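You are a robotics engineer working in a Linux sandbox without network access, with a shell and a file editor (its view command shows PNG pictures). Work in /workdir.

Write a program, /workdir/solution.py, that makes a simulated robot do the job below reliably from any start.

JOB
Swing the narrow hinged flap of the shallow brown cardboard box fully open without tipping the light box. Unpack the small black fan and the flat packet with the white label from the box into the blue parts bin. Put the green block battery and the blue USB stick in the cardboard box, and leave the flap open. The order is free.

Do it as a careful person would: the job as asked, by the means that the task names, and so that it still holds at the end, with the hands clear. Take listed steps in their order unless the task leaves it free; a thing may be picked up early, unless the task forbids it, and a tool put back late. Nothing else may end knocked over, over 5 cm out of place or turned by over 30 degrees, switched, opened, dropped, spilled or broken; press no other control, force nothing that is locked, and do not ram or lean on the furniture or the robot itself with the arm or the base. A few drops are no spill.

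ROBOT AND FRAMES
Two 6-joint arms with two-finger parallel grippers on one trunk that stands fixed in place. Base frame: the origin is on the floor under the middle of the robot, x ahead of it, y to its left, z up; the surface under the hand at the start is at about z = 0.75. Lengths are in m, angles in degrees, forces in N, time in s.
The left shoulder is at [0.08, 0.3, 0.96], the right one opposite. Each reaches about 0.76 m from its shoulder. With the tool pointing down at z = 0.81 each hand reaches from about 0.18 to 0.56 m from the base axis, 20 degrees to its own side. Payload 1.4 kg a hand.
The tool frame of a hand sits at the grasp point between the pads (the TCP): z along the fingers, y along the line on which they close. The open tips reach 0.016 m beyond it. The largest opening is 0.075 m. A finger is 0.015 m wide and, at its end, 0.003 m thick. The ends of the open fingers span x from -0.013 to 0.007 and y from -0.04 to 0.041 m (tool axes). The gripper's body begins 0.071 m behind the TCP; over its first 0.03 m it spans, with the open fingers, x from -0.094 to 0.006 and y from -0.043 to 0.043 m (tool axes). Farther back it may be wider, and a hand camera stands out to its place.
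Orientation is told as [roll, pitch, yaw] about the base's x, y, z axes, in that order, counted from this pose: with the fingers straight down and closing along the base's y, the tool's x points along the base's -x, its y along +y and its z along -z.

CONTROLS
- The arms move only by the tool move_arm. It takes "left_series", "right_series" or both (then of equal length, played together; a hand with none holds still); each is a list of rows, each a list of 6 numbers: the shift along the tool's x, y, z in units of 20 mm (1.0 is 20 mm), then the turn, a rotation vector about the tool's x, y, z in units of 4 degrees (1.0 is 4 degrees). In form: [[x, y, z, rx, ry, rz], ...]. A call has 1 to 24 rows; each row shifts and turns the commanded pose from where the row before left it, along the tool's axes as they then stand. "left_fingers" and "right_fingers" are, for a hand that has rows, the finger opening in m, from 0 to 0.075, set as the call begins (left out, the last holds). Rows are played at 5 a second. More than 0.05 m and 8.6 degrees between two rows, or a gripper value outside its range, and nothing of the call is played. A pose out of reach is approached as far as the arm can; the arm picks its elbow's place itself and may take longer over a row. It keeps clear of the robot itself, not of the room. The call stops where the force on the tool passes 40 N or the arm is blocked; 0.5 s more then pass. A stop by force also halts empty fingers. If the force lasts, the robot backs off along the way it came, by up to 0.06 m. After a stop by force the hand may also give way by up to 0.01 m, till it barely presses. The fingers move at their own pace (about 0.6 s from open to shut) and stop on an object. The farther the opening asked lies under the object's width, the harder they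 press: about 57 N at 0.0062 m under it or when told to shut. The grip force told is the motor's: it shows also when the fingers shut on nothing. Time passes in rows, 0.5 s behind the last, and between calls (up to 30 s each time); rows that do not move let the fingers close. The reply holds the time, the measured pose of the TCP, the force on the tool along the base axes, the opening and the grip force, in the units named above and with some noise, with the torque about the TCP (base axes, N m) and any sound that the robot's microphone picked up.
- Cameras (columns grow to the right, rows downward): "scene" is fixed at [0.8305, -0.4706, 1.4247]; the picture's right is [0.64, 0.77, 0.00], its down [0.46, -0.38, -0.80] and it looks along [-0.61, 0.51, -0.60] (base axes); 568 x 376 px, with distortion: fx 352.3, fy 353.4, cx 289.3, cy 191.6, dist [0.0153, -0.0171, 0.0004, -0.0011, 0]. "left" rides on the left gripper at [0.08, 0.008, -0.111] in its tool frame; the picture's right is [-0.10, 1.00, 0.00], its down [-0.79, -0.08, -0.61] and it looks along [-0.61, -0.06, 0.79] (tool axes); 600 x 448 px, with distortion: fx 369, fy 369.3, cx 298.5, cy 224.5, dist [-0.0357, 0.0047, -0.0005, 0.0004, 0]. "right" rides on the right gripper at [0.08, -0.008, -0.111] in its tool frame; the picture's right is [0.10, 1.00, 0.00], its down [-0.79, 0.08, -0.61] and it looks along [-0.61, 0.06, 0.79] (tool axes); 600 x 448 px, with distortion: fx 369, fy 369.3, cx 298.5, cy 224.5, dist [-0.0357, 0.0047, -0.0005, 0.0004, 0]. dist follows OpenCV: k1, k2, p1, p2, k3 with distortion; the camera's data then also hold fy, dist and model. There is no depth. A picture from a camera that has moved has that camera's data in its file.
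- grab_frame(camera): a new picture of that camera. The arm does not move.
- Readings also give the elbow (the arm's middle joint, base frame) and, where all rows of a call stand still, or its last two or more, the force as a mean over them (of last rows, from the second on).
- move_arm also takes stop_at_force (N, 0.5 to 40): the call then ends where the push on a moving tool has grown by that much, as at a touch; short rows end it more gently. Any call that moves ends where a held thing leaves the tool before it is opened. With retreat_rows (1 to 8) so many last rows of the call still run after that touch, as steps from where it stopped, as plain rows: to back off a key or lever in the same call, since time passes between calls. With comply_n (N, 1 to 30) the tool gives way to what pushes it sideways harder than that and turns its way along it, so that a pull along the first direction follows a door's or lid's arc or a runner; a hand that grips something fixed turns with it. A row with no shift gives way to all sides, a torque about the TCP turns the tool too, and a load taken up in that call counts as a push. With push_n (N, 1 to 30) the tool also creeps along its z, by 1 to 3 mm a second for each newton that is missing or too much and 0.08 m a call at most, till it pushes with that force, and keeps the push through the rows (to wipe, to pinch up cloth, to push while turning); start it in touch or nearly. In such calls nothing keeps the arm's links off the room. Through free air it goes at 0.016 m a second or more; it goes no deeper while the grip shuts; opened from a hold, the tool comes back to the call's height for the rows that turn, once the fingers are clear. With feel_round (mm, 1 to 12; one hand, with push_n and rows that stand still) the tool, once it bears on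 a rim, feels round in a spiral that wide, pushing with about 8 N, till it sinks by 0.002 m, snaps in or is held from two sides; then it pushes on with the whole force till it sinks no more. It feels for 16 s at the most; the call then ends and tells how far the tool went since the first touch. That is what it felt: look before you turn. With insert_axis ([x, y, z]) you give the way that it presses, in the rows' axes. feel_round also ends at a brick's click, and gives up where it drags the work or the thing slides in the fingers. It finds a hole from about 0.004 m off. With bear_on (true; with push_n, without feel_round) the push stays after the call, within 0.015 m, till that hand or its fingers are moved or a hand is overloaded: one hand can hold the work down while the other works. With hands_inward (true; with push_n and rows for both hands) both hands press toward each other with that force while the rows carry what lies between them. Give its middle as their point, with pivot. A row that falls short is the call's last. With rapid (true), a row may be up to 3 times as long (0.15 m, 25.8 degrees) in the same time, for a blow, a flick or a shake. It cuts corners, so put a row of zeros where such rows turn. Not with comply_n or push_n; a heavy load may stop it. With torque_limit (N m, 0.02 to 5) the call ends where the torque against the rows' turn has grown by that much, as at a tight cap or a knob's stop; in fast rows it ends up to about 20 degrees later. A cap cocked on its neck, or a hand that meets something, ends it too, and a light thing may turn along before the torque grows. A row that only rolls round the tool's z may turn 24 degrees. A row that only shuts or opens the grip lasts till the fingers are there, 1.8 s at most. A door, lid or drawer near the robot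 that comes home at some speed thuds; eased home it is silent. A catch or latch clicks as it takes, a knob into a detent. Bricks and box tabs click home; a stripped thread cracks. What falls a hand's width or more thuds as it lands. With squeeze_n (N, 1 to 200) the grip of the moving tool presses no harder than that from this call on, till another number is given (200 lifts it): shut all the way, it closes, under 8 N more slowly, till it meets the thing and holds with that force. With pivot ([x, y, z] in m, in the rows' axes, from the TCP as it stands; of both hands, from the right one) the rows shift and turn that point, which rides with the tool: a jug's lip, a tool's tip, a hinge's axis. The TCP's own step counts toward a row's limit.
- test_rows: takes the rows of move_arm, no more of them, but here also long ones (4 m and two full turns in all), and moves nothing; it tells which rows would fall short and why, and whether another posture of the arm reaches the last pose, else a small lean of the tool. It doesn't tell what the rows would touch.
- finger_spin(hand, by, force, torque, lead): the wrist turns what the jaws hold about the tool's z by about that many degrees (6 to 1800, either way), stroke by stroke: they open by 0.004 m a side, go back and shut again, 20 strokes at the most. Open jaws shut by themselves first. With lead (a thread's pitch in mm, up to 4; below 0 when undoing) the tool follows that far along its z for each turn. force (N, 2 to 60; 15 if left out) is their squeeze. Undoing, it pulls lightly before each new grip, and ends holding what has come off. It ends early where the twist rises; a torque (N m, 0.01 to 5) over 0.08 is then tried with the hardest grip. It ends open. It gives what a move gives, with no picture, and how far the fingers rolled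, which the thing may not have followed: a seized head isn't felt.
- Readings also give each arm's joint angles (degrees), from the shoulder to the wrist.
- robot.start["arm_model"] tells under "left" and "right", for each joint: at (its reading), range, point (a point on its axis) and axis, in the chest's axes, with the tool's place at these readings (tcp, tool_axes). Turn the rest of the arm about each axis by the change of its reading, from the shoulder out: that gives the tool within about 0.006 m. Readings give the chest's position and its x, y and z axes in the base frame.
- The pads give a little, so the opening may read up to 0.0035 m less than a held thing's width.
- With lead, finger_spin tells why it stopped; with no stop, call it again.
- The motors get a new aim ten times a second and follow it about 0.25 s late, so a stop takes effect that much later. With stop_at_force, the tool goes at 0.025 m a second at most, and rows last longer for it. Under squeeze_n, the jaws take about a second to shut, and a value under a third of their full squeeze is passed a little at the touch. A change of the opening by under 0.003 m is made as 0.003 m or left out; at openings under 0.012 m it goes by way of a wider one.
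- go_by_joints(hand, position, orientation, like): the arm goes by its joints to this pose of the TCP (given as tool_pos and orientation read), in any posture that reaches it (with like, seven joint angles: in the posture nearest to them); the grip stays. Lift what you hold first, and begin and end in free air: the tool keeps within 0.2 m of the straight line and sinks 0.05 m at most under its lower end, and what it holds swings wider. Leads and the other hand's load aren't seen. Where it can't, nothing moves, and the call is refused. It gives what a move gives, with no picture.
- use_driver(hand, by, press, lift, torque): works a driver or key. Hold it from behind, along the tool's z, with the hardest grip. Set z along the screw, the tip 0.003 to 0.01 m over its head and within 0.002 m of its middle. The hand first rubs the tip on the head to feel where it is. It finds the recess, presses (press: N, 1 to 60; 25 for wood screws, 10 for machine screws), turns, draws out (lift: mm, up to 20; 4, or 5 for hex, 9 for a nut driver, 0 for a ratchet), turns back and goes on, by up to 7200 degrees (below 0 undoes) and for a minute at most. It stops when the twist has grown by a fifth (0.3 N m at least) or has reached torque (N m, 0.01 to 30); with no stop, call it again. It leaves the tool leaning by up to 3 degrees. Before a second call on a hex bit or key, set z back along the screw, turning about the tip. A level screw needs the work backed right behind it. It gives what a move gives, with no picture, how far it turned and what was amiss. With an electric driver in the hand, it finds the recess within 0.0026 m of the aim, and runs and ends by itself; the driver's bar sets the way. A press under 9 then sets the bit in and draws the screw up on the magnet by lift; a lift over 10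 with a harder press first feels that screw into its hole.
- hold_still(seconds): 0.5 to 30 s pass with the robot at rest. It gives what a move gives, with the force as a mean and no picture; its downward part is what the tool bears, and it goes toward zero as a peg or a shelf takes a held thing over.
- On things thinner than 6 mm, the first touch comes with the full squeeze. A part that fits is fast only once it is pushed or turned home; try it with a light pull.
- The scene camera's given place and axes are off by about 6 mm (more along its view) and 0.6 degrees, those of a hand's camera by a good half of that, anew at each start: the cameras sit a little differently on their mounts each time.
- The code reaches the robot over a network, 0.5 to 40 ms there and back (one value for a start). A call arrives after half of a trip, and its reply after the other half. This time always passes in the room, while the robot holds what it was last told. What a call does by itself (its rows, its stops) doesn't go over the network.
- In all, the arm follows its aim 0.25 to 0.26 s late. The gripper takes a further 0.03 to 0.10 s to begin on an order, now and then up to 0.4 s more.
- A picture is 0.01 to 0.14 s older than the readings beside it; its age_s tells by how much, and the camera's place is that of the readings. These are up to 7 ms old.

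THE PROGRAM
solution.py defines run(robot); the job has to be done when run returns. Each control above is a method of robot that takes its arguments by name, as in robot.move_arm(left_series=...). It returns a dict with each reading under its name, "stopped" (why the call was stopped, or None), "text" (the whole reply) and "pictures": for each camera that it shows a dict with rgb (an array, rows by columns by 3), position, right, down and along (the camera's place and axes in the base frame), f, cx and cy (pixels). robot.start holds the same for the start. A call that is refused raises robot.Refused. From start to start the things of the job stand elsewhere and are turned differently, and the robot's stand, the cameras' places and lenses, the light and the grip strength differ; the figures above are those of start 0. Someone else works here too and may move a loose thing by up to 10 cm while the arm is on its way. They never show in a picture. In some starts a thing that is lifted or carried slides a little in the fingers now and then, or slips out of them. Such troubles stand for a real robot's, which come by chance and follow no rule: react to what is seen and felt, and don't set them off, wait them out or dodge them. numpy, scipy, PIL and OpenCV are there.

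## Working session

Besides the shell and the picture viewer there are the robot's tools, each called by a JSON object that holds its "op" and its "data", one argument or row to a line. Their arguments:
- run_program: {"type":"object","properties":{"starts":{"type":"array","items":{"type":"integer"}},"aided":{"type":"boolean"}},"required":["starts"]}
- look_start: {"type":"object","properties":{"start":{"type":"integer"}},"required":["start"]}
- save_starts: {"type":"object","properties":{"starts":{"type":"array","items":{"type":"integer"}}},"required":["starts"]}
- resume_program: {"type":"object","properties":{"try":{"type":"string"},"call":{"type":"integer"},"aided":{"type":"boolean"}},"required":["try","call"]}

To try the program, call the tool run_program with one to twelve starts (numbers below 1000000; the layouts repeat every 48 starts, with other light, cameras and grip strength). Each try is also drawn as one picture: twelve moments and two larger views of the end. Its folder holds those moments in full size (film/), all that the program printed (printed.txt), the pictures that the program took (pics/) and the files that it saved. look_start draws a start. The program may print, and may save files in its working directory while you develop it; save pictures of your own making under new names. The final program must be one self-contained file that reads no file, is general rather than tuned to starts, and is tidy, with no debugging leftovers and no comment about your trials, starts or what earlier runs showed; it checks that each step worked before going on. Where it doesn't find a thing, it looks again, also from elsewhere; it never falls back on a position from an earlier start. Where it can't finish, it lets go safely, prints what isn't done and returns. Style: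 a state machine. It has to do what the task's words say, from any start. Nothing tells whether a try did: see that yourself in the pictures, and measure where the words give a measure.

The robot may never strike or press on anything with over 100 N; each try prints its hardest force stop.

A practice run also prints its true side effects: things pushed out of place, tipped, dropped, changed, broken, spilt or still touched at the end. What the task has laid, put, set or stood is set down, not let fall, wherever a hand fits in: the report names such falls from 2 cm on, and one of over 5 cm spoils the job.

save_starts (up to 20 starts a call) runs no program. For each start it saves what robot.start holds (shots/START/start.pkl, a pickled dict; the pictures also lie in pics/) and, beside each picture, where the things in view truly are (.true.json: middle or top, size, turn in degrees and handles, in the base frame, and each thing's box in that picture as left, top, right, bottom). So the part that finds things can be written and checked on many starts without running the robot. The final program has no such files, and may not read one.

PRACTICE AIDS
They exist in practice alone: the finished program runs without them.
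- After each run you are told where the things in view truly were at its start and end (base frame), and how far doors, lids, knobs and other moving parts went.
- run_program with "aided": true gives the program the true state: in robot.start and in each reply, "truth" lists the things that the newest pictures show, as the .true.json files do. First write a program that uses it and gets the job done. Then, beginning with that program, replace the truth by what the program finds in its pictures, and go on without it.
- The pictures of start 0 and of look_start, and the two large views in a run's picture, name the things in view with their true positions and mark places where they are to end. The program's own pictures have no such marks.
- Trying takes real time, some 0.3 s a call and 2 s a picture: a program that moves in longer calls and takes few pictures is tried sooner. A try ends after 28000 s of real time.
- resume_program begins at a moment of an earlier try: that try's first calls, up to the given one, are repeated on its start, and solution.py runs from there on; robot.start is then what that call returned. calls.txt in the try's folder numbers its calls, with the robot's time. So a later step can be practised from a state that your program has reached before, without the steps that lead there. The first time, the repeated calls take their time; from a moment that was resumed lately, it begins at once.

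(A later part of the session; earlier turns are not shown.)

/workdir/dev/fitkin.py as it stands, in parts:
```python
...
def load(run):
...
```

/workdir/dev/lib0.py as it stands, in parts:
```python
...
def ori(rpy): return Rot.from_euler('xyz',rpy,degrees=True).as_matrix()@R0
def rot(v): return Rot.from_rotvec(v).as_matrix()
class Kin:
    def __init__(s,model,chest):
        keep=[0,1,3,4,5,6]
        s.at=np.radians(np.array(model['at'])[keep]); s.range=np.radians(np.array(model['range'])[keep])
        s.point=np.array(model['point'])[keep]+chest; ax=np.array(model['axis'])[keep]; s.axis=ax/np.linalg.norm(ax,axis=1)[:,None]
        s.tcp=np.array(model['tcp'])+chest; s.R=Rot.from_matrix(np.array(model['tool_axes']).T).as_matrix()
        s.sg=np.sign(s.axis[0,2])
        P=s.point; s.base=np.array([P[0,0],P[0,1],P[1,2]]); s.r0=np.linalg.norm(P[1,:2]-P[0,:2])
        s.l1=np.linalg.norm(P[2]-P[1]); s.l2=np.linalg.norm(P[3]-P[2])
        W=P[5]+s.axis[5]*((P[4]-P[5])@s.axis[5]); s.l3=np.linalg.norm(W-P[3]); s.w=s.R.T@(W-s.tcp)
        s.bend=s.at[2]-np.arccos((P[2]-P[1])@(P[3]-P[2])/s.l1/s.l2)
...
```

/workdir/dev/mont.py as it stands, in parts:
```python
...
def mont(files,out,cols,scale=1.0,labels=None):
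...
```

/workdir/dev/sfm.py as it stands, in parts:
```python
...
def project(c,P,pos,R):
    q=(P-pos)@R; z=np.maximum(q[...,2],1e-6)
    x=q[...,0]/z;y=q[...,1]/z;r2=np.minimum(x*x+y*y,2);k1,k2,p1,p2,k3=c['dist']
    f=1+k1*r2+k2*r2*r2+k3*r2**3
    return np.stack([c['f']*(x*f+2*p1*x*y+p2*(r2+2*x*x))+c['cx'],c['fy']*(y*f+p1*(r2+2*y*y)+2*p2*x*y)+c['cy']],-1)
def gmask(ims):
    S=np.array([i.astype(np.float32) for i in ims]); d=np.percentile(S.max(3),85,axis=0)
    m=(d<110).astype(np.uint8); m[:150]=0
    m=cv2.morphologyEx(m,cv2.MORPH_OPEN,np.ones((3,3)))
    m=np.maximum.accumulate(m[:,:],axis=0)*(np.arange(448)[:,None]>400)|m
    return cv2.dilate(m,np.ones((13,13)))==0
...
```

View /workdir/v/t.png

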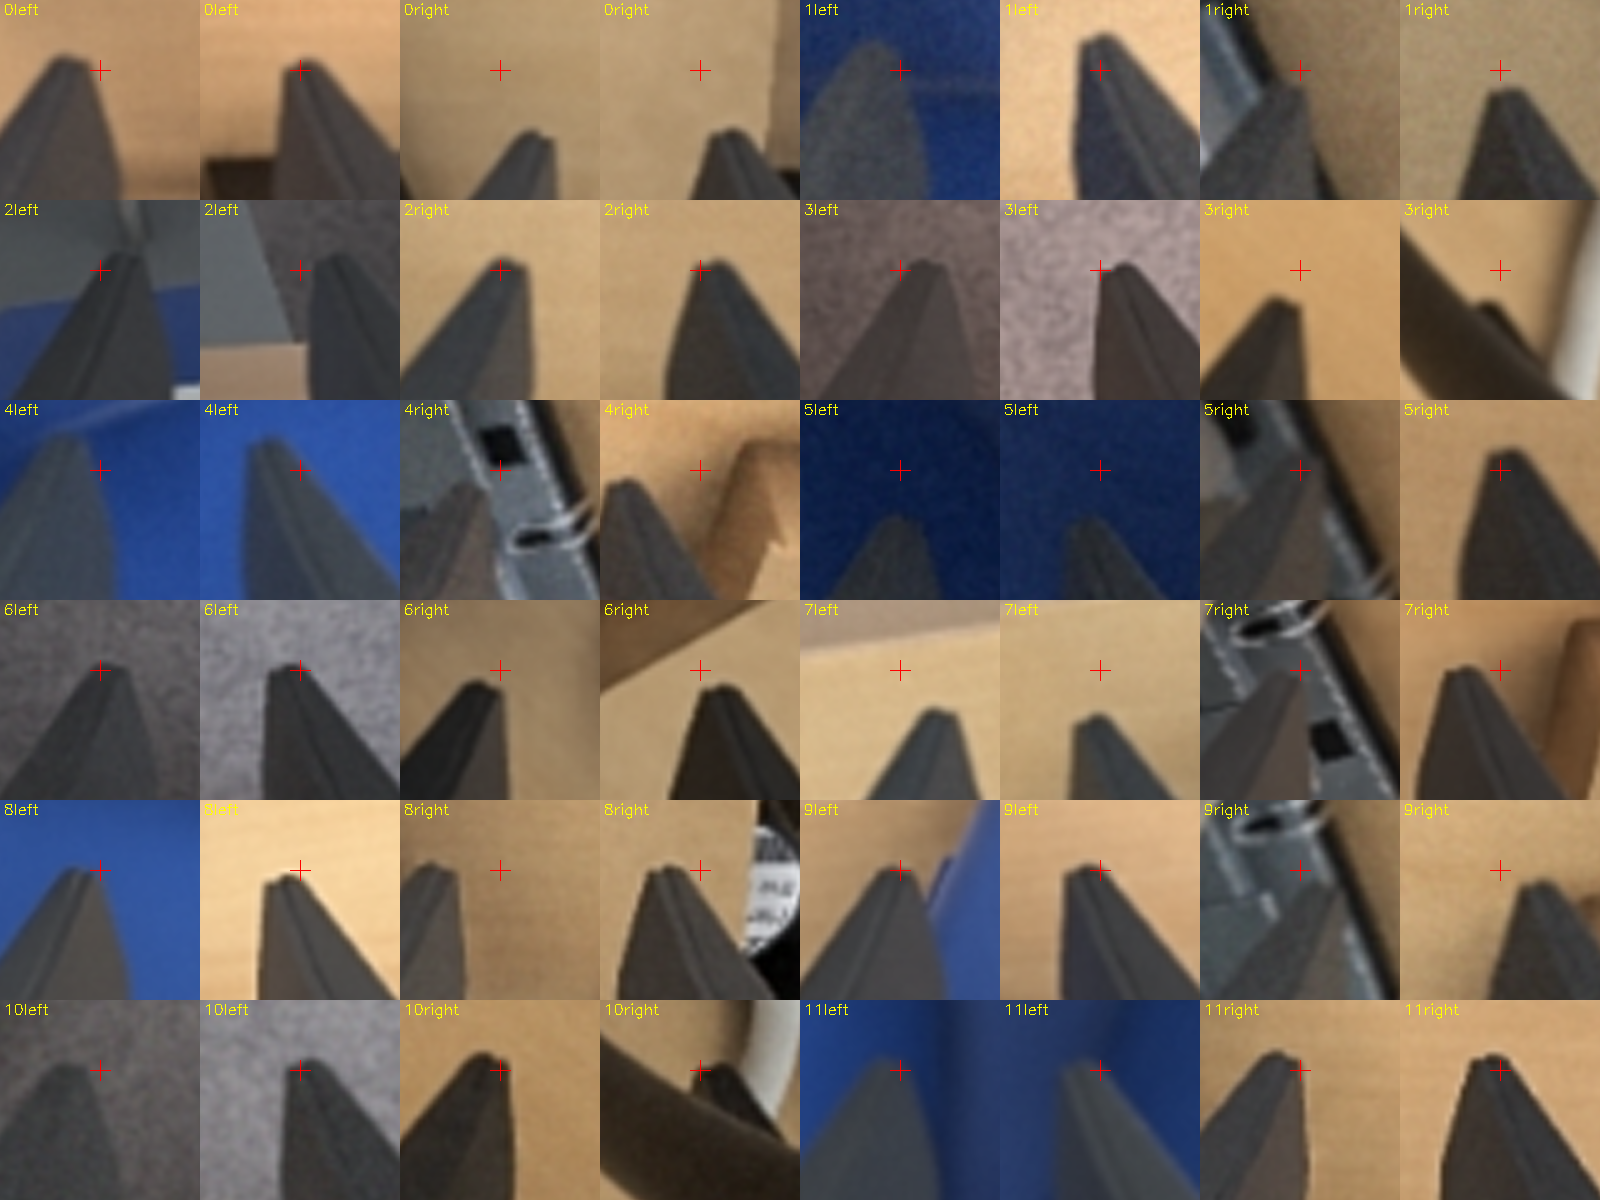

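```bash
cd /workdir; cat > dev/woodtest.py <<'E'
import sys,pickle,cv2,numpy as np
sys.path.insert(0,'/workdir/dev')
from lib0 import *
from sfm import campose,project,gmask
from fitkin import load
np.set_printoptions(precision=2,suppress=True,linewidth=170)
run='runs/006_start1'
O,S=load(run)
print('mount std within run',np.std([o['R'].T@(o['cp']-o['p']) for o in O if o['h']=='left'],0)*1000)
L=[l for l in pickle.load(open(run+'/log.pkl','rb'))['log'] if l['cam']!='scene']
G=rot(np.radians([0.7,1.16,-2.21]));f=lambda p:1.0033*(p-[.5,0,.9])@G.T+[.5,0,.9]+np.array([-9.46,7.91,-6.3])/1000
P=f(S['P']);cnt=np.bincount(S['pi'][S['e']<1],minlength=len(P))
mask=gmask([l['pic']['rgb'] for l in L if l['cam']=='right'])
res=0.001;X,Y=np.meshgrid(np.arange(0.2,0.8,res),np.arange(-0.35,0.35,res))
def ortho(i,z):
    uv=project(L[i]['pic'],np.dstack([X,Y,X*0+z]),f(S['pos'][i]),G@S['Rs'][i]).astype(np.float32)
    return cv2.remap(L[i]['pic']['rgb'],uv[...,0],uv[...,1],cv2.INTER_LINEAR),cv2.remap(mask.astype(np.uint8),uv[...,0],uv[...,1],cv2.INTER_NEAREST)
ids=[1,2,3,4,5,6,9,12]
Os=[ortho(i,0.744) for i in ids]
M=np.ma.median(np.ma.array([o for o,m in Os],mask=[np.dstack([m==0]*3) for o,m in Os]),0).filled(0).astype(np.uint8)[...,::-1].copy()
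for p in P[cnt>=4]:
    if p[2]<0.756: cv2.circle(M,(int((p[0]-.2)/res),int((p[1]+.35)/res)),2,(255,0,0) if p[2]<0.7455 else (0,0,255) if p[2]<0.749 else (0,255,0),-1)
def hp(o,m):
    o=o.astype(np.float32)+1;g=np.log(o.sum(2));wood=(m>0)&(np.log(o[...,2]/o[...,0])<-0.4)&(np.log(o[...,2]/o[...,0])>-0.9)&(o[...,0]>120)
    wood=cv2.erode(wood.astype(np.uint8),np.ones((17,17)))>0
    return np.clip(cv2.GaussianBlur(g,(0,0),0.8)-cv2.GaussianBlur(g,(0,0),2.5),-0.01,0.01)*wood,wood
H=np.hstack([np.clip(128+hp(*Os[k])[0]*12000,0,255) for k in(0,3)]).astype(np.uint8)
cv2.imwrite('v/w.png',np.hstack([M,np.dstack([H]*3)]))
for z in np.arange(0.738,0.754,0.001):
    hs=[hp(*ortho(i,z)) for i in ids];s=sum(h for h,_ in hs);s2=sum(h*h for h,_ in hs);n=sum(w.astype(int) for _,w in hs)
    out=[]
    for reg in((X<0.36)&(Y<-0.1),(X<0.4)&(Y>-0.1),(X>0.4)&(X<0.55)&(Y>-0.09),(X>0.58)):
        out.append(((s*s-s2)[reg].sum()/((n-1)*s2)[reg].sum()))
    print('%.3f'%z,np.array(out))
E
python3 dev/woodtest.py
```

```text
mount std within run [0.78 0.38 0.17]
0.738 [0.31 0.2  0.05 0.09]
0.739 [0.31 0.22 0.08 0.11]
0.740 [0.34 0.24 0.11 0.12]
0.741 [0.37 0.26 0.14 0.15]
0.742 [0.39 0.32 0.18 0.17]
0.743 [0.44 0.37 0.23 0.19]
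0.744 [0.46 0.4  0.26 0.19]
0.745 [0.49 0.44 0.29 0.19]
0.746 [0.49 0.45 0.32 0.19]
0.747 [0.49 0.47 0.32 0.17]
0.748 [0.52 0.48 0.31 0.15]
0.749 [0.52 0.48 0.28 0.13]
0.750 [0.51 0.45 0.24 0.12]
0.751 [0.5  0.42 0.2  0.09]
0.752 [0.47 0.4  0.17 0.07]
0.753 [0.47 0.35 0.15 0.06]
0.754 [0.4  0.31 0.11 0.06]
```

View /workdir/v/w.png

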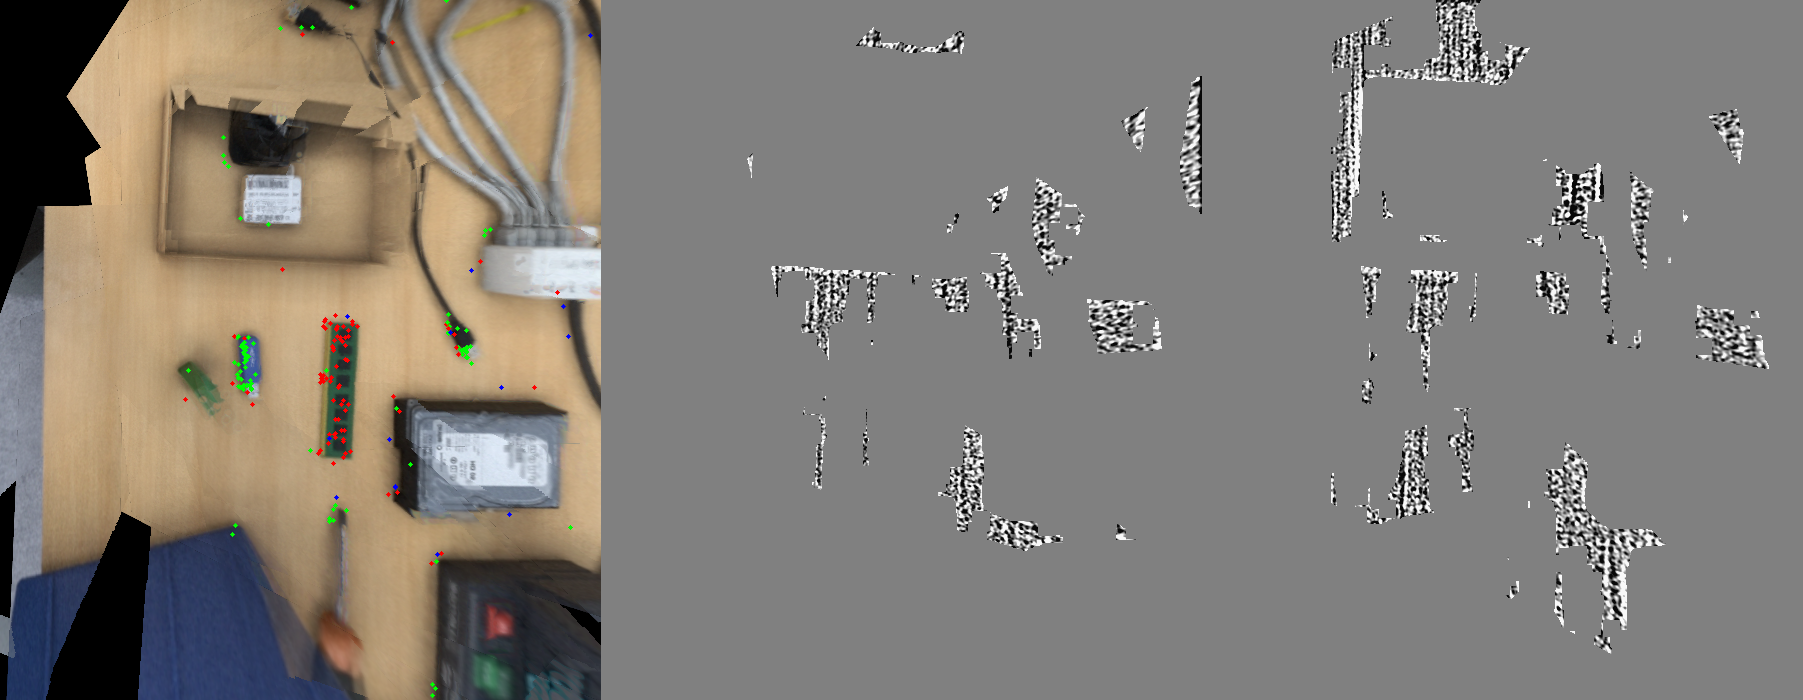

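```bash
cd /workdir; mkdir -p src; cat > src/a_geometry.py <<'E'
import itertools
from dataclasses import dataclass, replace

import cv2
import numpy as np
from scipy import ndimage, optimize, sparse
from scipy.sparse.csgraph import connected_components
from scipy.spatial.transform import Rotation

TABLE = 0.75                    # height of the bench top
OPEN = 0.075                    # largest finger opening
TIP = 0.016                     # the fingertips reach this far beyond the TCP
UP = np.array([0.0, 0.0, 1.0])
DOWN = np.diag([-1.0, 1.0, -1.0])       # tool axes at roll = pitch = yaw = 0
rad = np.radians


class Trouble(Exception):
    """A step did not work out; the state machine decides what follows."""


# ---------------------------------------------------------------- geometry

def turn(vector):
    """Rotation matrices of one or many rotation vectors."""
    vector = np.asarray(vector, float)
    return Rotation.from_rotvec(vector.reshape(-1, 3)).as_matrix().reshape(vector.shape + (3,))


def spin(yaw):
    """Rotation matrices about the vertical."""
    return turn(np.multiply.outer(yaw, UP))


def rotvec(matrix):
    return Rotation.from_matrix(matrix).as_rotvec()


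def apply(matrix, vector):
    """Matrix times vector, over any leading axes."""
    return (matrix @ np.asarray(vector, float)[..., None])[..., 0]


def norm(vector):
    return np.linalg.norm(vector, axis=-1)


def combinations(*axes):
    """All combinations of the values, one in a row."""
    return np.stack(np.meshgrid(*axes, indexing="ij"), -1).reshape(-1, len(axes)).astype(float)


CUBE = combinations([-0.5, 0.5], [-0.5, 0.5], [-0.5, 0.5])


@dataclass
class Block:
    """A cuboid: its middle, its axes (as columns) and its edge lengths."""
    centre: np.ndarray
    axes: np.ndarray
    size: np.ndarray

    @classmethod
    def upright(cls, xy, yaw, size, foot=TABLE):
        return cls(np.array([xy[0], xy[1], foot + size[2] / 2]), spin(yaw), np.array(size, float))

    @property
    def yaw(self):
        return np.arctan2(self.axes[1, 0], self.axes[0, 0])

    @property
    def foot(self):
        return self.centre[2] - self.size[2] / 2

    def world(self, local):
        return np.asarray(local, float) @ self.axes.T + self.centre

    def local(self, world):
        return (np.asarray(world, float) - self.centre) @ self.axes

    def corners(self):
        return self.world(CUBE * self.size)

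    def part(self, centre, size, axes=np.eye(3)):
        """A block given in this block's own frame."""
        return Block(self.world(centre), self.axes @ axes, np.array(size, float))

    def grown(self, by):
        return replace(self, size=self.size + 2 * np.asarray(by))

    def distance(self, points):
        """Distance of points from the surface, negative inside."""
        beyond = np.abs(self.local(points)) - self.size / 2
        return norm(np.maximum(beyond, 0)) + np.minimum(beyond.max(-1), 0)

    def covers(self, points, margin=0.0):
        """Whether points lie over the block's footprint."""
        return (np.abs(self.local(points)[..., :2]) <= self.size[:2] / 2 + margin).all(-1)


class Arm:
    """Kinematics of one arm, with the corrections that calibration finds.

    Angles: heading, shoulder, elbow, wrist pitch, wrist side, roll.
    """

    def __init__(self, name, model, chest):
        self.name = name
        real = [0, 1, 3, 4, 5, 6]
        point = np.array(model["point"])[real] + chest
        axis = np.array(model["axis"])[real]
        wrist = point[5] + axis[5] * ((point[4] - point[5]) @ axis[5])
        upper, fore = point[2] - point[1], point[3] - point[2]
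        self.base = np.array([point[0, 0], point[0, 1], point[1, 2]])
        self.lengths = [norm(point[1] - self.base), norm(upper), norm(fore), norm(wrist - point[3])]
        self.wrist = np.array(model["tool_axes"]) @ (wrist - model["tcp"] - chest)
        bend = rad(model["at"][3]) - np.arccos(upper @ fore / norm(upper) / norm(fore))
        side = np.sign(axis[0, 2])
        span = rad(np.array(model["range"])[real]) - np.array([0, 0, bend, -bend, np.pi / 2, 0])[:, None]
        self.low, self.high = np.sort(span * np.array([side, 1, 1, 1, -side, side])[:, None]).T.copy()
        self.low[2] = rad(12)           # stay off the stretched elbow
        self.zero = np.zeros(6)         # true angles less the read ones
        self.shift = np.zeros(3)        # true place of the shoulder less the nominal one
        self.mount = None               # camera position and axes in the tool frame

    def chain(self, angles):
        """TCP, tool axes and the joints' places (shoulder, elbow, two of the wrist), uncorrected."""
        heading, shoulder, elbow, pitch, side, roll = np.moveaxis(angles, -1, 0)[..., None]
        ahead = np.concatenate([np.cos(heading), np.sin(heading), 0 * heading], -1)
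        joints, place = [], self.base
        slopes = [np.pi / 2, shoulder, shoulder + elbow, shoulder + elbow + pitch]
        for length, slope in zip(self.lengths, slopes):
            link = np.sin(slope) * ahead + np.cos(slope) * UP
            place = place + length * link
            joints.append(place)
        z = np.cos(side) * link + np.sin(side) * np.cross(UP, ahead)
        x = np.cos(slopes[3]) * ahead - np.sin(slopes[3]) * UP
        x = np.cos(roll) * x + np.sin(roll) * np.cross(z, x)
        axes = np.stack([x, np.cross(z, x), z], -1)
        return place - axes @ self.wrist, axes, np.stack(joints, -2)

    def solve(self, position, axes):
        """Inverse of chain; NaN where the pose is too far."""
        offset, upper, fore, hand = self.lengths
        wrist = position + axes @ self.wrist - self.base
        heading = np.arctan2(wrist[..., 1], wrist[..., 0])
        ahead = np.stack([np.cos(heading), np.sin(heading), 0 * heading], -1)
        x, z = np.broadcast_arrays(axes[..., 0], axes[..., 2], ahead)[:2]
        slope = np.arctan2((z * ahead).sum(-1), z[..., 2]) % (2 * np.pi)
        side = np.arcsin(np.clip((z * np.cross(UP, ahead)).sum(-1), -1, 1))
        out = norm(wrist[..., :2]) - offset - hand * np.sin(slope)
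        rise = wrist[..., 2] - hand * np.cos(slope)
        cosine = (out ** 2 + rise ** 2 - upper ** 2 - fore ** 2) / (2 * upper * fore)
        elbow = np.arccos(np.where(np.abs(cosine) <= 1, cosine, np.nan))
        shoulder = np.arctan2(out, rise) - np.arctan2(fore * np.sin(elbow), upper + fore * np.cos(elbow))
        level = np.cos(slope)[..., None] * ahead - np.sin(slope)[..., None] * UP
        roll = np.arctan2((x * np.cross(z, level)).sum(-1), (x * level).sum(-1))
        return np.stack([heading, shoulder, elbow, slope - shoulder - elbow, side, roll], -1)

    def pose(self, angles):
        """True TCP and tool axes at these read angles."""
        position, axes, _ = self.chain(angles + self.zero)
        return position + self.shift, axes

    def angles(self, position, axes):
        """Read angles at which the tool truly has this pose."""
        return self.solve(position - self.shift, axes) - self.zero

    def slack(self, angles):
        """How far the joints stay from their ends; negative when out of reach."""
        return np.nan_to_num(np.minimum(angles - self.low, self.high - angles).min(-1), nan=-1.0)

    def camera(self, angles):
        position, axes = self.pose(angles)
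        return position + axes @ self.mount[0], axes @ self.mount[1]


def finger_outline(opening, side):
    """Corners of one finger in the tool frame."""
    corners = np.array([[0.006, 0.0, TIP], [0.006, 0.003, TIP], [-0.006, 0.0, TIP], [-0.006, 0.003, TIP],
                        [0.006, 0.0, -0.066], [0.006, 0.025, -0.066], [0.006, 0.025, -0.052],
                        [-0.094, 0.0, -0.066], [-0.094, 0.025, -0.066], [-0.094, 0.0, -0.052]])
    return (corners + [0, opening / 2, 0]) * [1, side, 1]


E
cat > src/b_view.py <<'E'
# ---------------------------------------------------------------- pictures

class View:
    """An undistorted picture and the pose of its camera."""

    def __init__(self, picture, camera, angles=None, opening=OPEN):
        self.camera, self.angles, self.opening = camera, angles, opening
        self.lens = np.array([[picture["f"], 0, picture["cx"]],
                              [0, picture.get("fy", picture["f"]), picture["cy"]], [0, 0, 1]], float)
        raw = np.ascontiguousarray(picture["rgb"], np.uint8)
        self.shape = raw.shape[:2]
        maps = cv2.initUndistortRectifyMap(self.lens, np.array(picture.get("dist", np.zeros(5)), float), None,
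                                           self.lens, self.shape[::-1], cv2.CV_32FC1)
        self.rgb = cv2.remap(raw, *maps, cv2.INTER_CUBIC, borderMode=cv2.BORDER_REPLICATE)
        self.position = np.array(picture["position"], float)
        self.axes = turn(rotvec(np.array([picture[key] for key in ("right", "down", "along")]).T))
        self.told = self.position, self.axes
        self.usable = np.pad(np.ones(np.array(self.shape) - 6, bool), 3)
        self.features = None

    def project(self, points):
        seen = (np.asarray(points, float) - self.position) @ self.axes @ self.lens.T
        return seen[..., :2] / np.maximum(seen[..., 2:], 1e-3)

    def ground(self, pixels, height):
        """Where the rays of these pixels meet a level plane."""
        pixels = np.asarray(pixels, float)
        rays = np.concatenate([pixels, np.ones_like(pixels[..., :1])], -1) @ (self.axes @ np.linalg.inv(self.lens)).T
        return self.position + rays * (height - self.position[2]) / np.minimum(rays[..., 2:], -1e-3)

    def silhouette(self, points, margin=0):
        """The pixels that the convex hull of these points covers."""
        mask = np.zeros(self.shape, np.uint8)
        hull = cv2.convexHull(np.round(np.clip(self.project(points), -3000, 3000) * 16).astype(np.int32))
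        cv2.fillConvexPoly(mask, hull, 1, cv2.LINE_8, 4)
        if margin:
            cv2.polylines(mask, [hull], True, 1, 2 * margin, cv2.LINE_8, 4)
        return mask > 0

    def hide_gripper(self, position, axes, margin):
        plate = Block(np.array([-0.044, 0, -0.068]), np.eye(3), np.array([0.1, self.opening + 0.05, 0.008]))
        for part in (finger_outline(self.opening, -1), finger_outline(self.opening, 1), plate.corners()):
            self.usable &= ~self.silhouette(position + part @ axes.T, margin)


class Grid:
    """A level raster on which pictures are seen from straight above."""

    def __init__(self, low, high, step):
        self.low, self.step = np.array(low[:2], float), step
        self.size = tuple(int(n) for n in np.ceil((np.array(high[:2]) - self.low) / step) + 1)

    def warp(self, view, image, height):
        plane = np.array([[self.step, 0, self.low[0]], [0, self.step, self.low[1]], [0, 0, height]])
        plane[:, 2] -= view.position
        return cv2.warpPerspective(image, view.lens @ view.axes.T @ plane, self.size,
                                   flags=cv2.INTER_LINEAR | cv2.WARP_INVERSE_MAP)

    def world(self, pixels, height):
        xy = self.low + np.asarray(pixels, float) * self.step
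        return np.concatenate([xy, np.full_like(xy[..., :1], height)], -1)

    def pixel(self, points):
        return (np.asarray(points)[..., :2] - self.low) / self.step

    def points(self, height):
        return self.world(np.stack(np.meshgrid(*map(np.arange, self.size)), -1), height)


def lookup(image, pixels, outside=0.0):
    """Interpolated values of an image at (column, row) places."""
    return ndimage.map_coordinates(image, [pixels[..., 1], pixels[..., 0]], order=1, cval=outside, output=np.float32)


def disc(radius):
    return cv2.getStructuringElement(cv2.MORPH_ELLIPSE, (2 * radius + 1,) * 2)


def woody(view):
    """Pixels with the hue of wood or cardboard."""
    red, green, blue = cv2.split(np.log(cv2.GaussianBlur(view.rgb, (0, 0), 1.0) + np.float32(4)))
    return (red - blue > 0.25) & (red - blue < 1.2) & (red - green > 0.05) & (green - blue > 0.1) & (red > 4.4)


E
cat > src/c_calibration.py <<'E'
# ---------------------------------------------------------------- calibration
# The motors' readings miss the true joint angles by a constant amount. These amounts, the
# cameras' mounts and the scene camera's pose are found from points matched between pictures.

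FINGERTIPS = np.array([[0.005, -0.039, TIP], [0.005, 0.039, TIP]])


def seat_camera(arm, views):
    """Correct the hand camera's place by where it sees the open fingertips."""
    place, axes = arm.mount
    lens = views[0].lens

    def expected(origin):
        seen = (FINGERTIPS - origin) @ axes @ lens.T
        return seen[:, :2] / seen[:, 2:]

    found, zoom, reach = [], 4, 24
    for pixel in expected(place):
        window = np.array([[zoom, 0, zoom * (reach - pixel[0])], [0, zoom, zoom * (reach - pixel[1])]])
        red = np.max([cv2.warpAffine(view.rgb[..., 0], window, (2 * zoom * reach,) * 2) for view in views], 0)
        labels, _ = ndimage.label(red < (np.percentile(red, 3) + np.percentile(red, 70)) / 2)
        rows, columns = np.nonzero(labels == np.bincount(labels[-1], minlength=2)[1:].argmax() + 1)
        if not len(rows) or rows.min() < zoom:
            return False
        found.append(pixel + np.array([columns[rows < rows.min() + 2 * zoom].mean(), rows.min()]) / zoom - reach)
    fit = optimize.least_squares(lambda mm: np.r_[(expected(place + mm / 1000) - found).ravel(), mm / 3], np.zeros(3))
    if np.abs(fit.fun).max() > 4:
        return False
    arm.mount = place + fit.x / 1000, axes
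    return True


def describe(view, middle):
    """SIFT points of the picture as seen from above: places, pixels, turns and descriptors."""
    height = TABLE + 0.01
    reach = 0.45 if view.angles is None else 1.5 * (view.position[2] - TABLE)
    middle = middle if view.angles is None else view.position + 0.4 * reach * view.axes[:, 2]
    grid = Grid(middle - reach, middle + reach, 0.0016 if view.angles is None else 0.0008)
    grey = grid.warp(view, cv2.cvtColor(view.rgb, cv2.COLOR_RGB2GRAY), height)
    mask = cv2.erode(grid.warp(view, view.usable.astype(np.uint8), height), disc(4))
    sift = cv2.SIFT_create(1200, contrastThreshold=0.015, edgeThreshold=8, enable_precise_upscale=True)
    keys, marks = sift.detectAndCompute(grey, mask)
    if marks is None:
        keys, marks = [], np.zeros((0, 128), np.float32)
    places = grid.world(np.reshape([key.pt for key in keys], (-1, 2)), height)
    return places, view.project(places), np.array([key.angle for key in keys]), np.sqrt(marks / marks.sum(1)[:, None])


def match(first, second):
    """Index pairs of the points that two pictures share."""
    (place_a, _, angle_a, mark_a), (place_b, _, angle_b, mark_b) = first.features, second.features
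    if min(len(place_a), len(place_b)) < 8:
        return np.zeros((2, 0), int)
    cost = 2 - 2 * mark_a @ mark_b.T
    for axis in range(2):
        cost[np.abs(place_a[:, None, axis] - place_b[:, axis]) > 0.08] = 4
    a, b = np.arange(len(place_a)), cost.argmin(1)
    best, runner_up = np.partition(cost, 1, axis=1)[:, :2].T
    good = (best < np.minimum(0.6 * runner_up, 0.25)) & (cost.argmin(0)[b] == a)
    good &= np.abs((angle_a - angle_b[b] + 180) % 360 - 180) < 25
    a, b = a[good], b[good]
    if len(a) >= 8:
        _, agree = cv2.findHomography(place_a[a, :2], place_b[b, :2], cv2.RANSAC, 0.007)
        if agree is not None and agree.sum() >= 7:
            return np.array([a, b])[:, agree[:, 0] > 0]
    return np.zeros((2, 0), int)


def track(views):
    """Points shared between the pictures: their places, and the view, point and pixel of each sighting."""
    starts = np.cumsum([0] + [len(view.features[0]) for view in views])
    links = np.hstack([match(views[i], views[j]) + starts[[i, j], None]
                       for i, j in itertools.combinations(range(len(views)), 2)])
    graph = sparse.coo_matrix((np.ones(links.shape[1]), links), shape=(starts[-1],) * 2)
    labels = connected_components(graph, directed=False)[1]
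    used = np.unique(links)
    _, first, point = np.unique(labels[used], return_index=True, return_inverse=True)
    places, pixels = (np.vstack([view.features[k] for view in views])[used] for k in (0, 1))
    return places[first], np.searchsorted(starts, used, "right") - 1, point, pixels


def bench_spots(views, avoid):
    """Spots of the bench top, each at the height at which its grain agrees best between the pictures."""
    places = np.array([view.position for view in views])
    grid = Grid(places.min(0) - 0.16, places.max(0) + 0.2, 0.0012)
    spots = grid.points(TABLE)
    grains, masks = [], []
    for view in views:
        grey = np.log(view.rgb.sum(2, dtype=np.float32) + 10)
        grains.append(np.clip(cv2.GaussianBlur(grey, (0, 0), 1.2) - cv2.GaussianBlur(grey, (0, 0), 4), -0.012, 0.012))
        bare = cv2.erode((woody(view) & view.usable).astype(np.uint8), disc(12))
        near = norm(spots - view.position) < 1.7 * (view.position[2] - TABLE)
        masks.append((grid.warp(view, bare, TABLE) > 0) & near & ~avoid.covers(spots))
    count = np.sum(masks, 0, dtype=np.float32)
    cells = tuple(n // 60 for n in grid.size)

    def mean(image):
        return cv2.resize(image.astype(np.float32), cells, interpolation=cv2.INTER_AREA)

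    heights = TABLE + np.arange(-0.021, 0.0211, 0.0015)
    agreement = []
    for height in heights:
        seen = np.array([grid.warp(view, grain, height) * mask for view, grain, mask in zip(views, grains, masks)])
        own = (seen ** 2).sum(0)
        agreement.append(mean(seen.sum(0) ** 2 - own) / (mean((count - 1) * own) + 1e-9))
    agreement = np.array(agreement)
    weight = mean(count * (count - 1))
    middle = mean(spots * (count * (count - 1))[..., None]) / (weight[..., None] + 1e-9)
    found = []
    for row, column in zip(*np.nonzero(weight > 1.0)):
        curve = agreement[:, row, column]
        k = curve.argmax()
        if 0 < k < len(curve) - 1 and curve[k] > np.median(curve) + 0.1:
            before, peak, after = curve[k - 1:k + 2]
            between = (after - before) / (2 * (2 * peak - before - after) + 1e-9)
            found.append([*middle[row, column, :2], heights[k] + 0.0015 * between])
    return np.reshape(found, (-1, 3))


class Calibration:
    """Bundle adjustment of the arms' and the scene camera's errors."""

    ARM_SPREAD = np.r_[rad([1.5, 1, 1, 2, 2, 5]), [0.002] * 3, rad([0.35] * 3)]     # joints, shoulder, mount
    VIEW_SPREAD = np.r_[[0.0007] * 3, rad([0.12] * 3)]                              # play in the joints
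    SCENE_SPREAD = np.r_[[0.01] * 3, rad([1.0] * 3)]

    def __init__(self, arms, views):
        self.arms = [arm for arm in arms if any(view.camera == arm.name for view in views)]
        self.views = views
        self.mounts = [arm.mount for arm in self.arms]
        self.spread = np.concatenate([self.ARM_SPREAD] * len(self.arms) + [
            self.SCENE_SPREAD if view.angles is None else self.VIEW_SPREAD for view in views])
        self.errors = np.zeros(len(self.spread))        # in units of the spread

    def poses(self, errors):
        """Give the arms these errors, and return the cameras' poses."""
        values = errors * self.spread
        positions, axes = (np.array([view.told[k] for view in self.views]) for k in (0, 1))
        middle = FINGERTIPS.mean(0)
        for k, (arm, (place, view_axes)) in enumerate(zip(self.arms, self.mounts)):
            arm.zero, arm.shift, tilt = np.split(values[12 * k:12 * k + 12], [6, 9])
            arm.mount = middle + turn(tilt) @ (place - middle), turn(tilt) @ view_axes
            own = [i for i, view in enumerate(self.views) if view.camera == arm.name]
            positions[own], axes[own] = arm.camera(np.array([self.views[i].angles for i in own]))
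        play = values[12 * len(self.arms):].reshape(-1, 6)
        return positions + play[:, :3], turn(play[:, 3:]) @ axes

    def slopes(self):
        """How the poses change with the errors."""
        positions, axes = self.poses(self.errors)
        slopes = np.diag(self.spread)[12 * len(self.arms):]
        for k in range(12 * len(self.arms)):
            moved, turned = self.poses(self.errors + 1e-3 * np.eye(len(self.errors))[k])
            slopes[:, k] = np.c_[moved - positions, rotvec(turned @ axes.transpose(0, 2, 1))].ravel() / 1e-3
        return slopes

    def adjust(self, points, seen_by, point, pixels, on_bench, tolerances):
        """Robust Gauss-Newton steps; returns the points and each sighting's miss in pixels."""
        lenses = np.array([view.lens for view in self.views])[seen_by]
        rows = np.arange(2 * len(point)).reshape(-1, 2, 1)

        def blocks(values, index, count):
            width = values.shape[2]
            at = np.broadcast_arrays(rows, (width * index)[:, None, None] + np.arange(width))
            return sparse.csr_matrix((values.ravel(), (at[0].ravel(), at[1].ravel())), (rows.size, width * count))

        for tolerance in tolerances:
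            slopes = self.slopes()
            positions, axes = self.poses(self.errors)
            rays = points[point] - positions[seen_by]
            optics = lenses @ axes[seen_by].transpose(0, 2, 1)
            seen = apply(optics, rays)
            image = seen[:, :2] / seen[:, 2:]
            miss = norm(image - pixels)
            weight = 1.5 / np.sqrt(1 + (miss / tolerance) ** 2)
            by_point = (optics[:, :2] - image[..., None] * optics[:, 2:]) * (weight / seen[:, 2])[:, None, None]
            by_pose = blocks(np.dstack([-by_point, np.cross(by_point, rays[:, None])]), seen_by, len(self.views))
            residual = ((image - pixels) * weight[:, None]).ravel()
            lift = points[:, 2] - TABLE
            pull = np.where(on_bench, 1 / (0.001 ** 2 + (lift / tolerance) ** 2), 0.0)
            own = np.tile(np.eye(3) * 100.0, (len(points), 1, 1))
            own[:, 2, 2] += pull
            np.add.at(own, point, by_point.transpose(0, 2, 1) @ by_point)
            inverse = sparse.bsr_matrix((np.linalg.inv(own), np.arange(len(points)), np.arange(len(points) + 1)))
            by_point = blocks(by_point, point, len(points))
            coupling = by_pose.T @ by_point
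            point_slope = by_point.T @ residual + np.outer(pull * lift, UP).ravel()
            normal = slopes.T @ (by_pose.T @ by_pose - coupling @ inverse @ coupling.T).toarray() @ slopes
            slope = slopes.T @ (by_pose.T @ residual - coupling @ (inverse @ point_slope)) + self.errors
            step = -np.linalg.solve(normal + np.eye(len(normal)), slope)
            self.errors = self.errors + step
            points = points - (inverse @ (point_slope + coupling.T @ (slopes @ step))).reshape(-1, 3)
        for view, position, view_axes in zip(self.views, *self.poses(self.errors)):
            view.position, view.axes = position, view_axes
        return points, miss

    def run(self, box):
        """Calibrate, and tell whether enough points agree."""
        for view in self.views:
            view.features = view.features or describe(view, box.centre)
        points, seen_by, point, pixels = track(self.views)
        if len(points) < 30:
            return False
        tolerances = np.r_[np.geomspace(20, 0.8, 10), 0.8, 0.8]
        points, miss = self.adjust(points, seen_by, point, pixels, np.zeros(len(points), bool), tolerances)
        hands = [k for k, view in enumerate(self.views) if view.angles is not None]
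        spots = bench_spots([self.views[k] for k in hands], box.grown(0.035))
        sightings = [(k, len(points) + n, self.views[k].project(spot)) for n, spot in enumerate(spots) for k in hands
                     if lookup(self.views[k].usable, self.views[k].project([spot]))[0] > 0.5]
        if len(spots) < 3:
            return False
        more = [np.concatenate([old, new]) for old, new in zip((seen_by, point, pixels), zip(*sightings))]
        on_bench = np.arange(len(points) + len(spots)) >= len(points)
        points, miss = self.adjust(np.vstack([points, spots]), *more, on_bench, np.r_[np.geomspace(10, 0.8, 6), 0.8])
        agreeing = np.bincount(more[0][miss < 1.5], minlength=len(self.views))
        self.report = (agreeing, np.median(miss), np.round((points[on_bench, 2] - TABLE) * 1000, 1))
        return all(sum(count >= 20 for count, view in zip(agreeing, self.views) if view.camera == arm.name) >= 4
                   for arm in self.arms)


E
cat > dev/build.sh <<'E'
#!/bin/bash
cd /workdir; cat src/[a-y]_*.py > dev/sol.py
E
chmod +x dev/build.sh; dev/build.sh
cat > dev/caltest.py <<'E'
import sys,pickle,time
sys.path.insert(0,'/workdir/dev')
from sol import *
from lib0 import ori
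np.set_printoptions(precision=2,suppress=True,linewidth=170)
def mkview(l,arms,fix=False):
    h=l['cam']
    if h=='scene': return View(l['pic'],h)
    p,R=np.array(l['read'][h+'_tool_pos']),ori(l['read'][h+'_orientation'])
    v=View(l['pic'],h,arms[h].solve(p,R),l['read'][h+'_grip_width'])
    if arms[h].mount is None: arms[h].mount=(R.T@(v.position-p),R.T@v.axes)
    v.hide_gripper(p,R,14); return v
def tb(t): return Block.upright(t['centre'],rad(t['yaw']),t['size'],t['foot_top_z'][0])
def truthof(L):
    T={}
    for l in L:
        for t in l['truth']:
            if 'centre' in t and t['name'] not in T: T[t['name']]=t
    return T
if __name__=='__main__':
  for run in sys.argv[1:]:
    D=pickle.load(open(run+'/log.pkl','rb'));L=D['log'];T=truthof(L);box=tb(T['open mailer box'])
    ref=None
    for sel in ([0]+list(range(1,53,2)),[0,2,3,4,5,6,7,28,29,30,31,32,33],[0,8,9,10,11,12,13,34,35,36,37,38,39],[0,14,15,16,17,18,19,40,41,42,43,44,45]):
        arms={h:Arm(h,D['model'][h],np.array([0,0,.96])) for h in('left','right')}
        t=time.time();V=[mkview(L[i],arms) for i in sel]
        for h,a in arms.items():
            m0=a.mount[0];ok=seat_camera(a,[v for v in V if v.camera==h]);print(h,ok,(a.mount[0]-m0)*1000,end=' ')
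        c=Calibration(arms.values(),V);ok=c.run(box);print(ok,'%.1fs'%(time.time()-t),c.report)
        P={}
        for h,a in arms.items():
            q=np.array([mkview(l,arms).angles for l in L if l['cam']==h]);P[h]=a.pose(q)
            print('   ',h,np.degrees(a.zero),a.shift*1000,end=' ')
            if ref: 
                d=P[h][0]-ref[h][0];print('vs ref mean',d.mean(0)*1000,'std',d.std(0)*1000,'deg',np.degrees(norm(rotvec(P[h][1]@ref[h][1].transpose(0,2,1)))).mean().round(2),end='')
            print()
        print('    scene',(V[0].position-V[0].told[0])*1000,np.degrees(rotvec(V[0].axes@V[0].told[1].T)))
        if ref is None:
            ref=P;ims=[]
            for v in V[1:5]+V[-1:]+V[:1]:
                im=v.rgb[...,::-1].copy();im[~v.usable]//=2
                for n in('open mailer box','spare case fan','screw packet','block battery','usb stick','blue parts bin'):
                    for u in v.project(tb(T[n]).corners()): cv2.circle(im,tuple(np.round(u).astype(int).clip(-9,999)),2,(0,0,255),-1)
                ims.append(im)
            from mont import mont; mont(ims,'v/cal.png',3)
E
export OMP_NUM_THREADS=1; python3 dev/caltest.py runs/006_start1 runs/006_start12
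```

```text
left True [-2.88  0.47  2.26] right True [-0.48  0.22  3.57] True 19.2s (array([ 85, 228, 178, 171, 266, 130, 116, 113, 121, 209, 144, 231, 159, 134, 121, 216, 264, 157, 215, 285, 313, 360, 192, 325, 257, 162, 219]), np.float64(0.24938128286630326), array([ 1.3,  8.6,  0.8,  0.4, -0. , -0.2, -1.1,  6.7,  0.4,  0.2,  0.3,  0.3, -0.7, -0.7,  0.4,  0.2, -0.4, -0.4, 11.6,  0.2, -0. , -0.5,  0.2, -0.1, -1.1, 12. , -1.9,
       11.8, 16.3,  0.1,  0.5, -0.2]))
    left [ 1.15 -0.39  0.29  1.97 -0.76  6.16] [ 1.44 -2.3  -2.69] 
    right [ 0.94  0.17 -0.08 -0.26 -0.99  2.27] [-1.47  1.71  0.37] 
    scene [ 2.88 12.09 -1.29] [0.25 0.09 0.85]
left True [-4.67  0.68  2.63] right True [-0.57 -0.02  3.77] True 8.6s (array([ 74, 130, 134,  90, 146, 126, 185, 150, 156, 212, 210, 114, 148]), np.float64(0.23166442367686832), array([ 1.3,  0.6, -0.2, -0.9, -0.2,  1.3,  0.7, -2.3,  0.8, -0.5, -0.6, 15.7, -1.5]))
    left [ 1.18  0.03 -0.12  2.08 -0.74  6.15] [ 1.09 -1.94 -0.16] vs ref mean [0.8  0.19 1.64] std [0.18 0.25 0.3 ] deg 0.12
    right [ 0.74 -0.22  0.3  -0.44 -0.71  2.18] [-0.94  1.49  0.28] vs ref mean [ 0.44 -1.21  1.05] std [0.33 0.14 0.47] deg 0.32
    scene [-2.15  9.87  4.29] [ 0.16 -0.24  0.48]
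left True [-5.11 -0.48  2.23] right True [-0.42  0.12  3.54] True 8.1s (array([ 67,  68, 111,  56, 108, 190,  52, 162, 183, 282, 245, 268, 242]), np.float64(0.20062370168375224), array([-6.5,  0.6,  0.3,  0.1,  1.2, -0.9,  0.3, -0. ,  0.3, -0.3, -0.1,  0.2,  0. , -0.4, -0.5, -0.8,  0.3, -0.4,  0.4]))
    left [ 0.91  0.01  0.03  1.63 -0.9   5.95] [ 0.85 -0.38 -0.4 ] vs ref mean [ 0.97 -0.88  0.86] std [0.57 0.34 0.36] deg 0.27
    right [ 0.99 -0.08  0.01  0.16 -1.17  2.48] [-0.83  0.11  0.13] vs ref mean [-0.9  -2.66  1.  ] std [0.18 0.3  0.23] deg 0.35
    scene [0.49 6.9  0.34] [0.26 0.03 0.42]
left True [-3.1   0.37  2.55] right True [-1.11 -0.21  3.78] True 8.6s (array([ 58,  61,  82,  24, 115, 157, 111, 230, 237, 248, 144,  88, 235]), np.float64(0.19557112628156265), array([ 0.2,  0.1, -0.3, -0.4,  0.2, -0. , -1.2,  0.2, -0.1,  0.4, -0.6,  1.7,  1.6, -0.4,  0.7, -0.4, 13.3]))
    left [ 0.64  0.06 -0.11  1.98 -0.62  5.8 ] [ 0.63 -0.99 -0.03] vs ref mean [-0.4  -2.3   1.52] std [0.76 0.33 0.33] deg 0.17
    right [ 1.02 -0.39  0.51 -0.33 -1.05  2.27] [-0.72  0.82 -0.31] vs ref mean [-0.98 -1.53  0.73] std [0.3  0.45 0.52] deg 0.09
    scene [2.84 2.68 1.8 ] [0.53 0.18 0.35]
left True [ 3.25 -0.62  6.48] right True [ 1.45 -0.58 -2.25] True 22.0s (array([ 34, 217, 200, 149, 381, 279, 144,  87, 185, 170, 148, 214, 106,  92, 152, 271, 312, 188, 247, 349, 372, 264, 227, 271, 228, 160, 175]), np.float64(0.22016677537221402), array([ 3.3,  1.1,  0.8,  1.1,  0.3, -0.6, -0.4,  0.1,  1.6,  0.9,  0.4,  0.3, -1.1, -1.3,  1.9,  0.2, -0.7, -1. , -1.1, 12.2, 20.1,  0.1, -2.8, -0.2, -3.7, -0. , 14.6,
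       -0.4]))
    left [-0.06 -0.54 -0.   -2.41 -0.8   2.78] [-0.46 -1.48 -2.66] 
    right [-0.6   0.35 -0.28 -1.18  0.39 -1.46] [0.21 1.67 2.53] 
    scene [10.95 -2.69 -5.85] [0.13 0.41 0.65]
left False [0. 0. 0.] right True [ 0.82 -0.94 -2.22] True 10.2s (array([ 33, 132, 154,  68, 112, 240, 292, 150, 194, 190, 253, 119, 151]), np.float64(0.1928793282916088), array([ 3.9,  4.9,  2. ,  0.4,  1. , -1.6,  1.6,  0.1, -1.3,  4.1, -1.6, -3.2, -3.7]))
    left [-0.25 -0.08  0.64 -2.91 -1.15  3.  ] [-0.57 -0.89 -3.31] vs ref mean [-1.37 -1.38 -6.75] std [0.69 0.36 0.36] deg 0.83
    right [-0.72 -0.07  0.15 -0.8   0.82 -1.39] [0.44 1.15 1.22] vs ref mean [-2.48 -1.8  -0.19] std [0.34 0.46 0.54] deg 0.58
    scene [ 6.14 -4.65 -9.78] [-0.06  0.36  0.38]
left True [1.16 0.37 6.61] right True [ 0.85 -0.99 -2.29] True 8.4s (array([ 31, 141, 263,  46, 126, 235,  60, 151, 171, 235, 283, 284, 273]), np.float64(0.1944909986504852), array([ 1.7,  9.1,  0.5, -0. , -0.2,  0.3, -0.7,  0.4,  0.2,  0.1, -1.4,  0.7, -0.2, -1.4, -0.3, 13.3, -0.7]))
    left [-0.31  0.18 -0.63 -2.43 -0.64  2.82] [-0.46  0.28 -1.15] vs ref mean [ 1.96 -0.38 -0.47] std [0.5  0.41 0.52] deg 0.3
    right [-0.5   0.5  -0.78 -0.57  0.54 -1.34] [ 0.29 -0.11  1.02] vs ref mean [-0.92 -0.84 -0.43] std [0.37 0.19 0.23] deg 0.29
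    scene [ 5.67 -3.87 -3.2 ] [ 0.05 -0.13  0.36]
left True [ 2.92 -0.47  6.88] right True [ 0.34 -1.03 -2.31] True 9.1s (array([ 24,  87, 121,  39, 107, 153,  96, 236, 194, 266, 160, 111, 200]), np.float64(0.17410931458199486), array([  0.1,   0.5,   0.4,  -0.8,  -0.2,   0.6,   0.4,   0.1, -16.4,  -0.4,  -0.3,  -0.1,   0.3,  -0.3,  -0.2, -11.1]))
    left [-0.6  -0.14 -0.62 -2.1  -0.61  2.79] [-0.56 -0.47 -0.54] vs ref mean [-0.1  -2.53  2.21] std [0.82 0.32 0.32] deg 0.54
    right [-0.79 -0.45  0.42 -1.34  0.62 -1.71] [0.21 0.58 0.57] vs ref mean [-0.93 -2.74  0.86] std [0.51 0.24 0.85] deg 0.33
    scene [ 9.07 -2.86 -0.72] [0.12 0.2  0.63]
```

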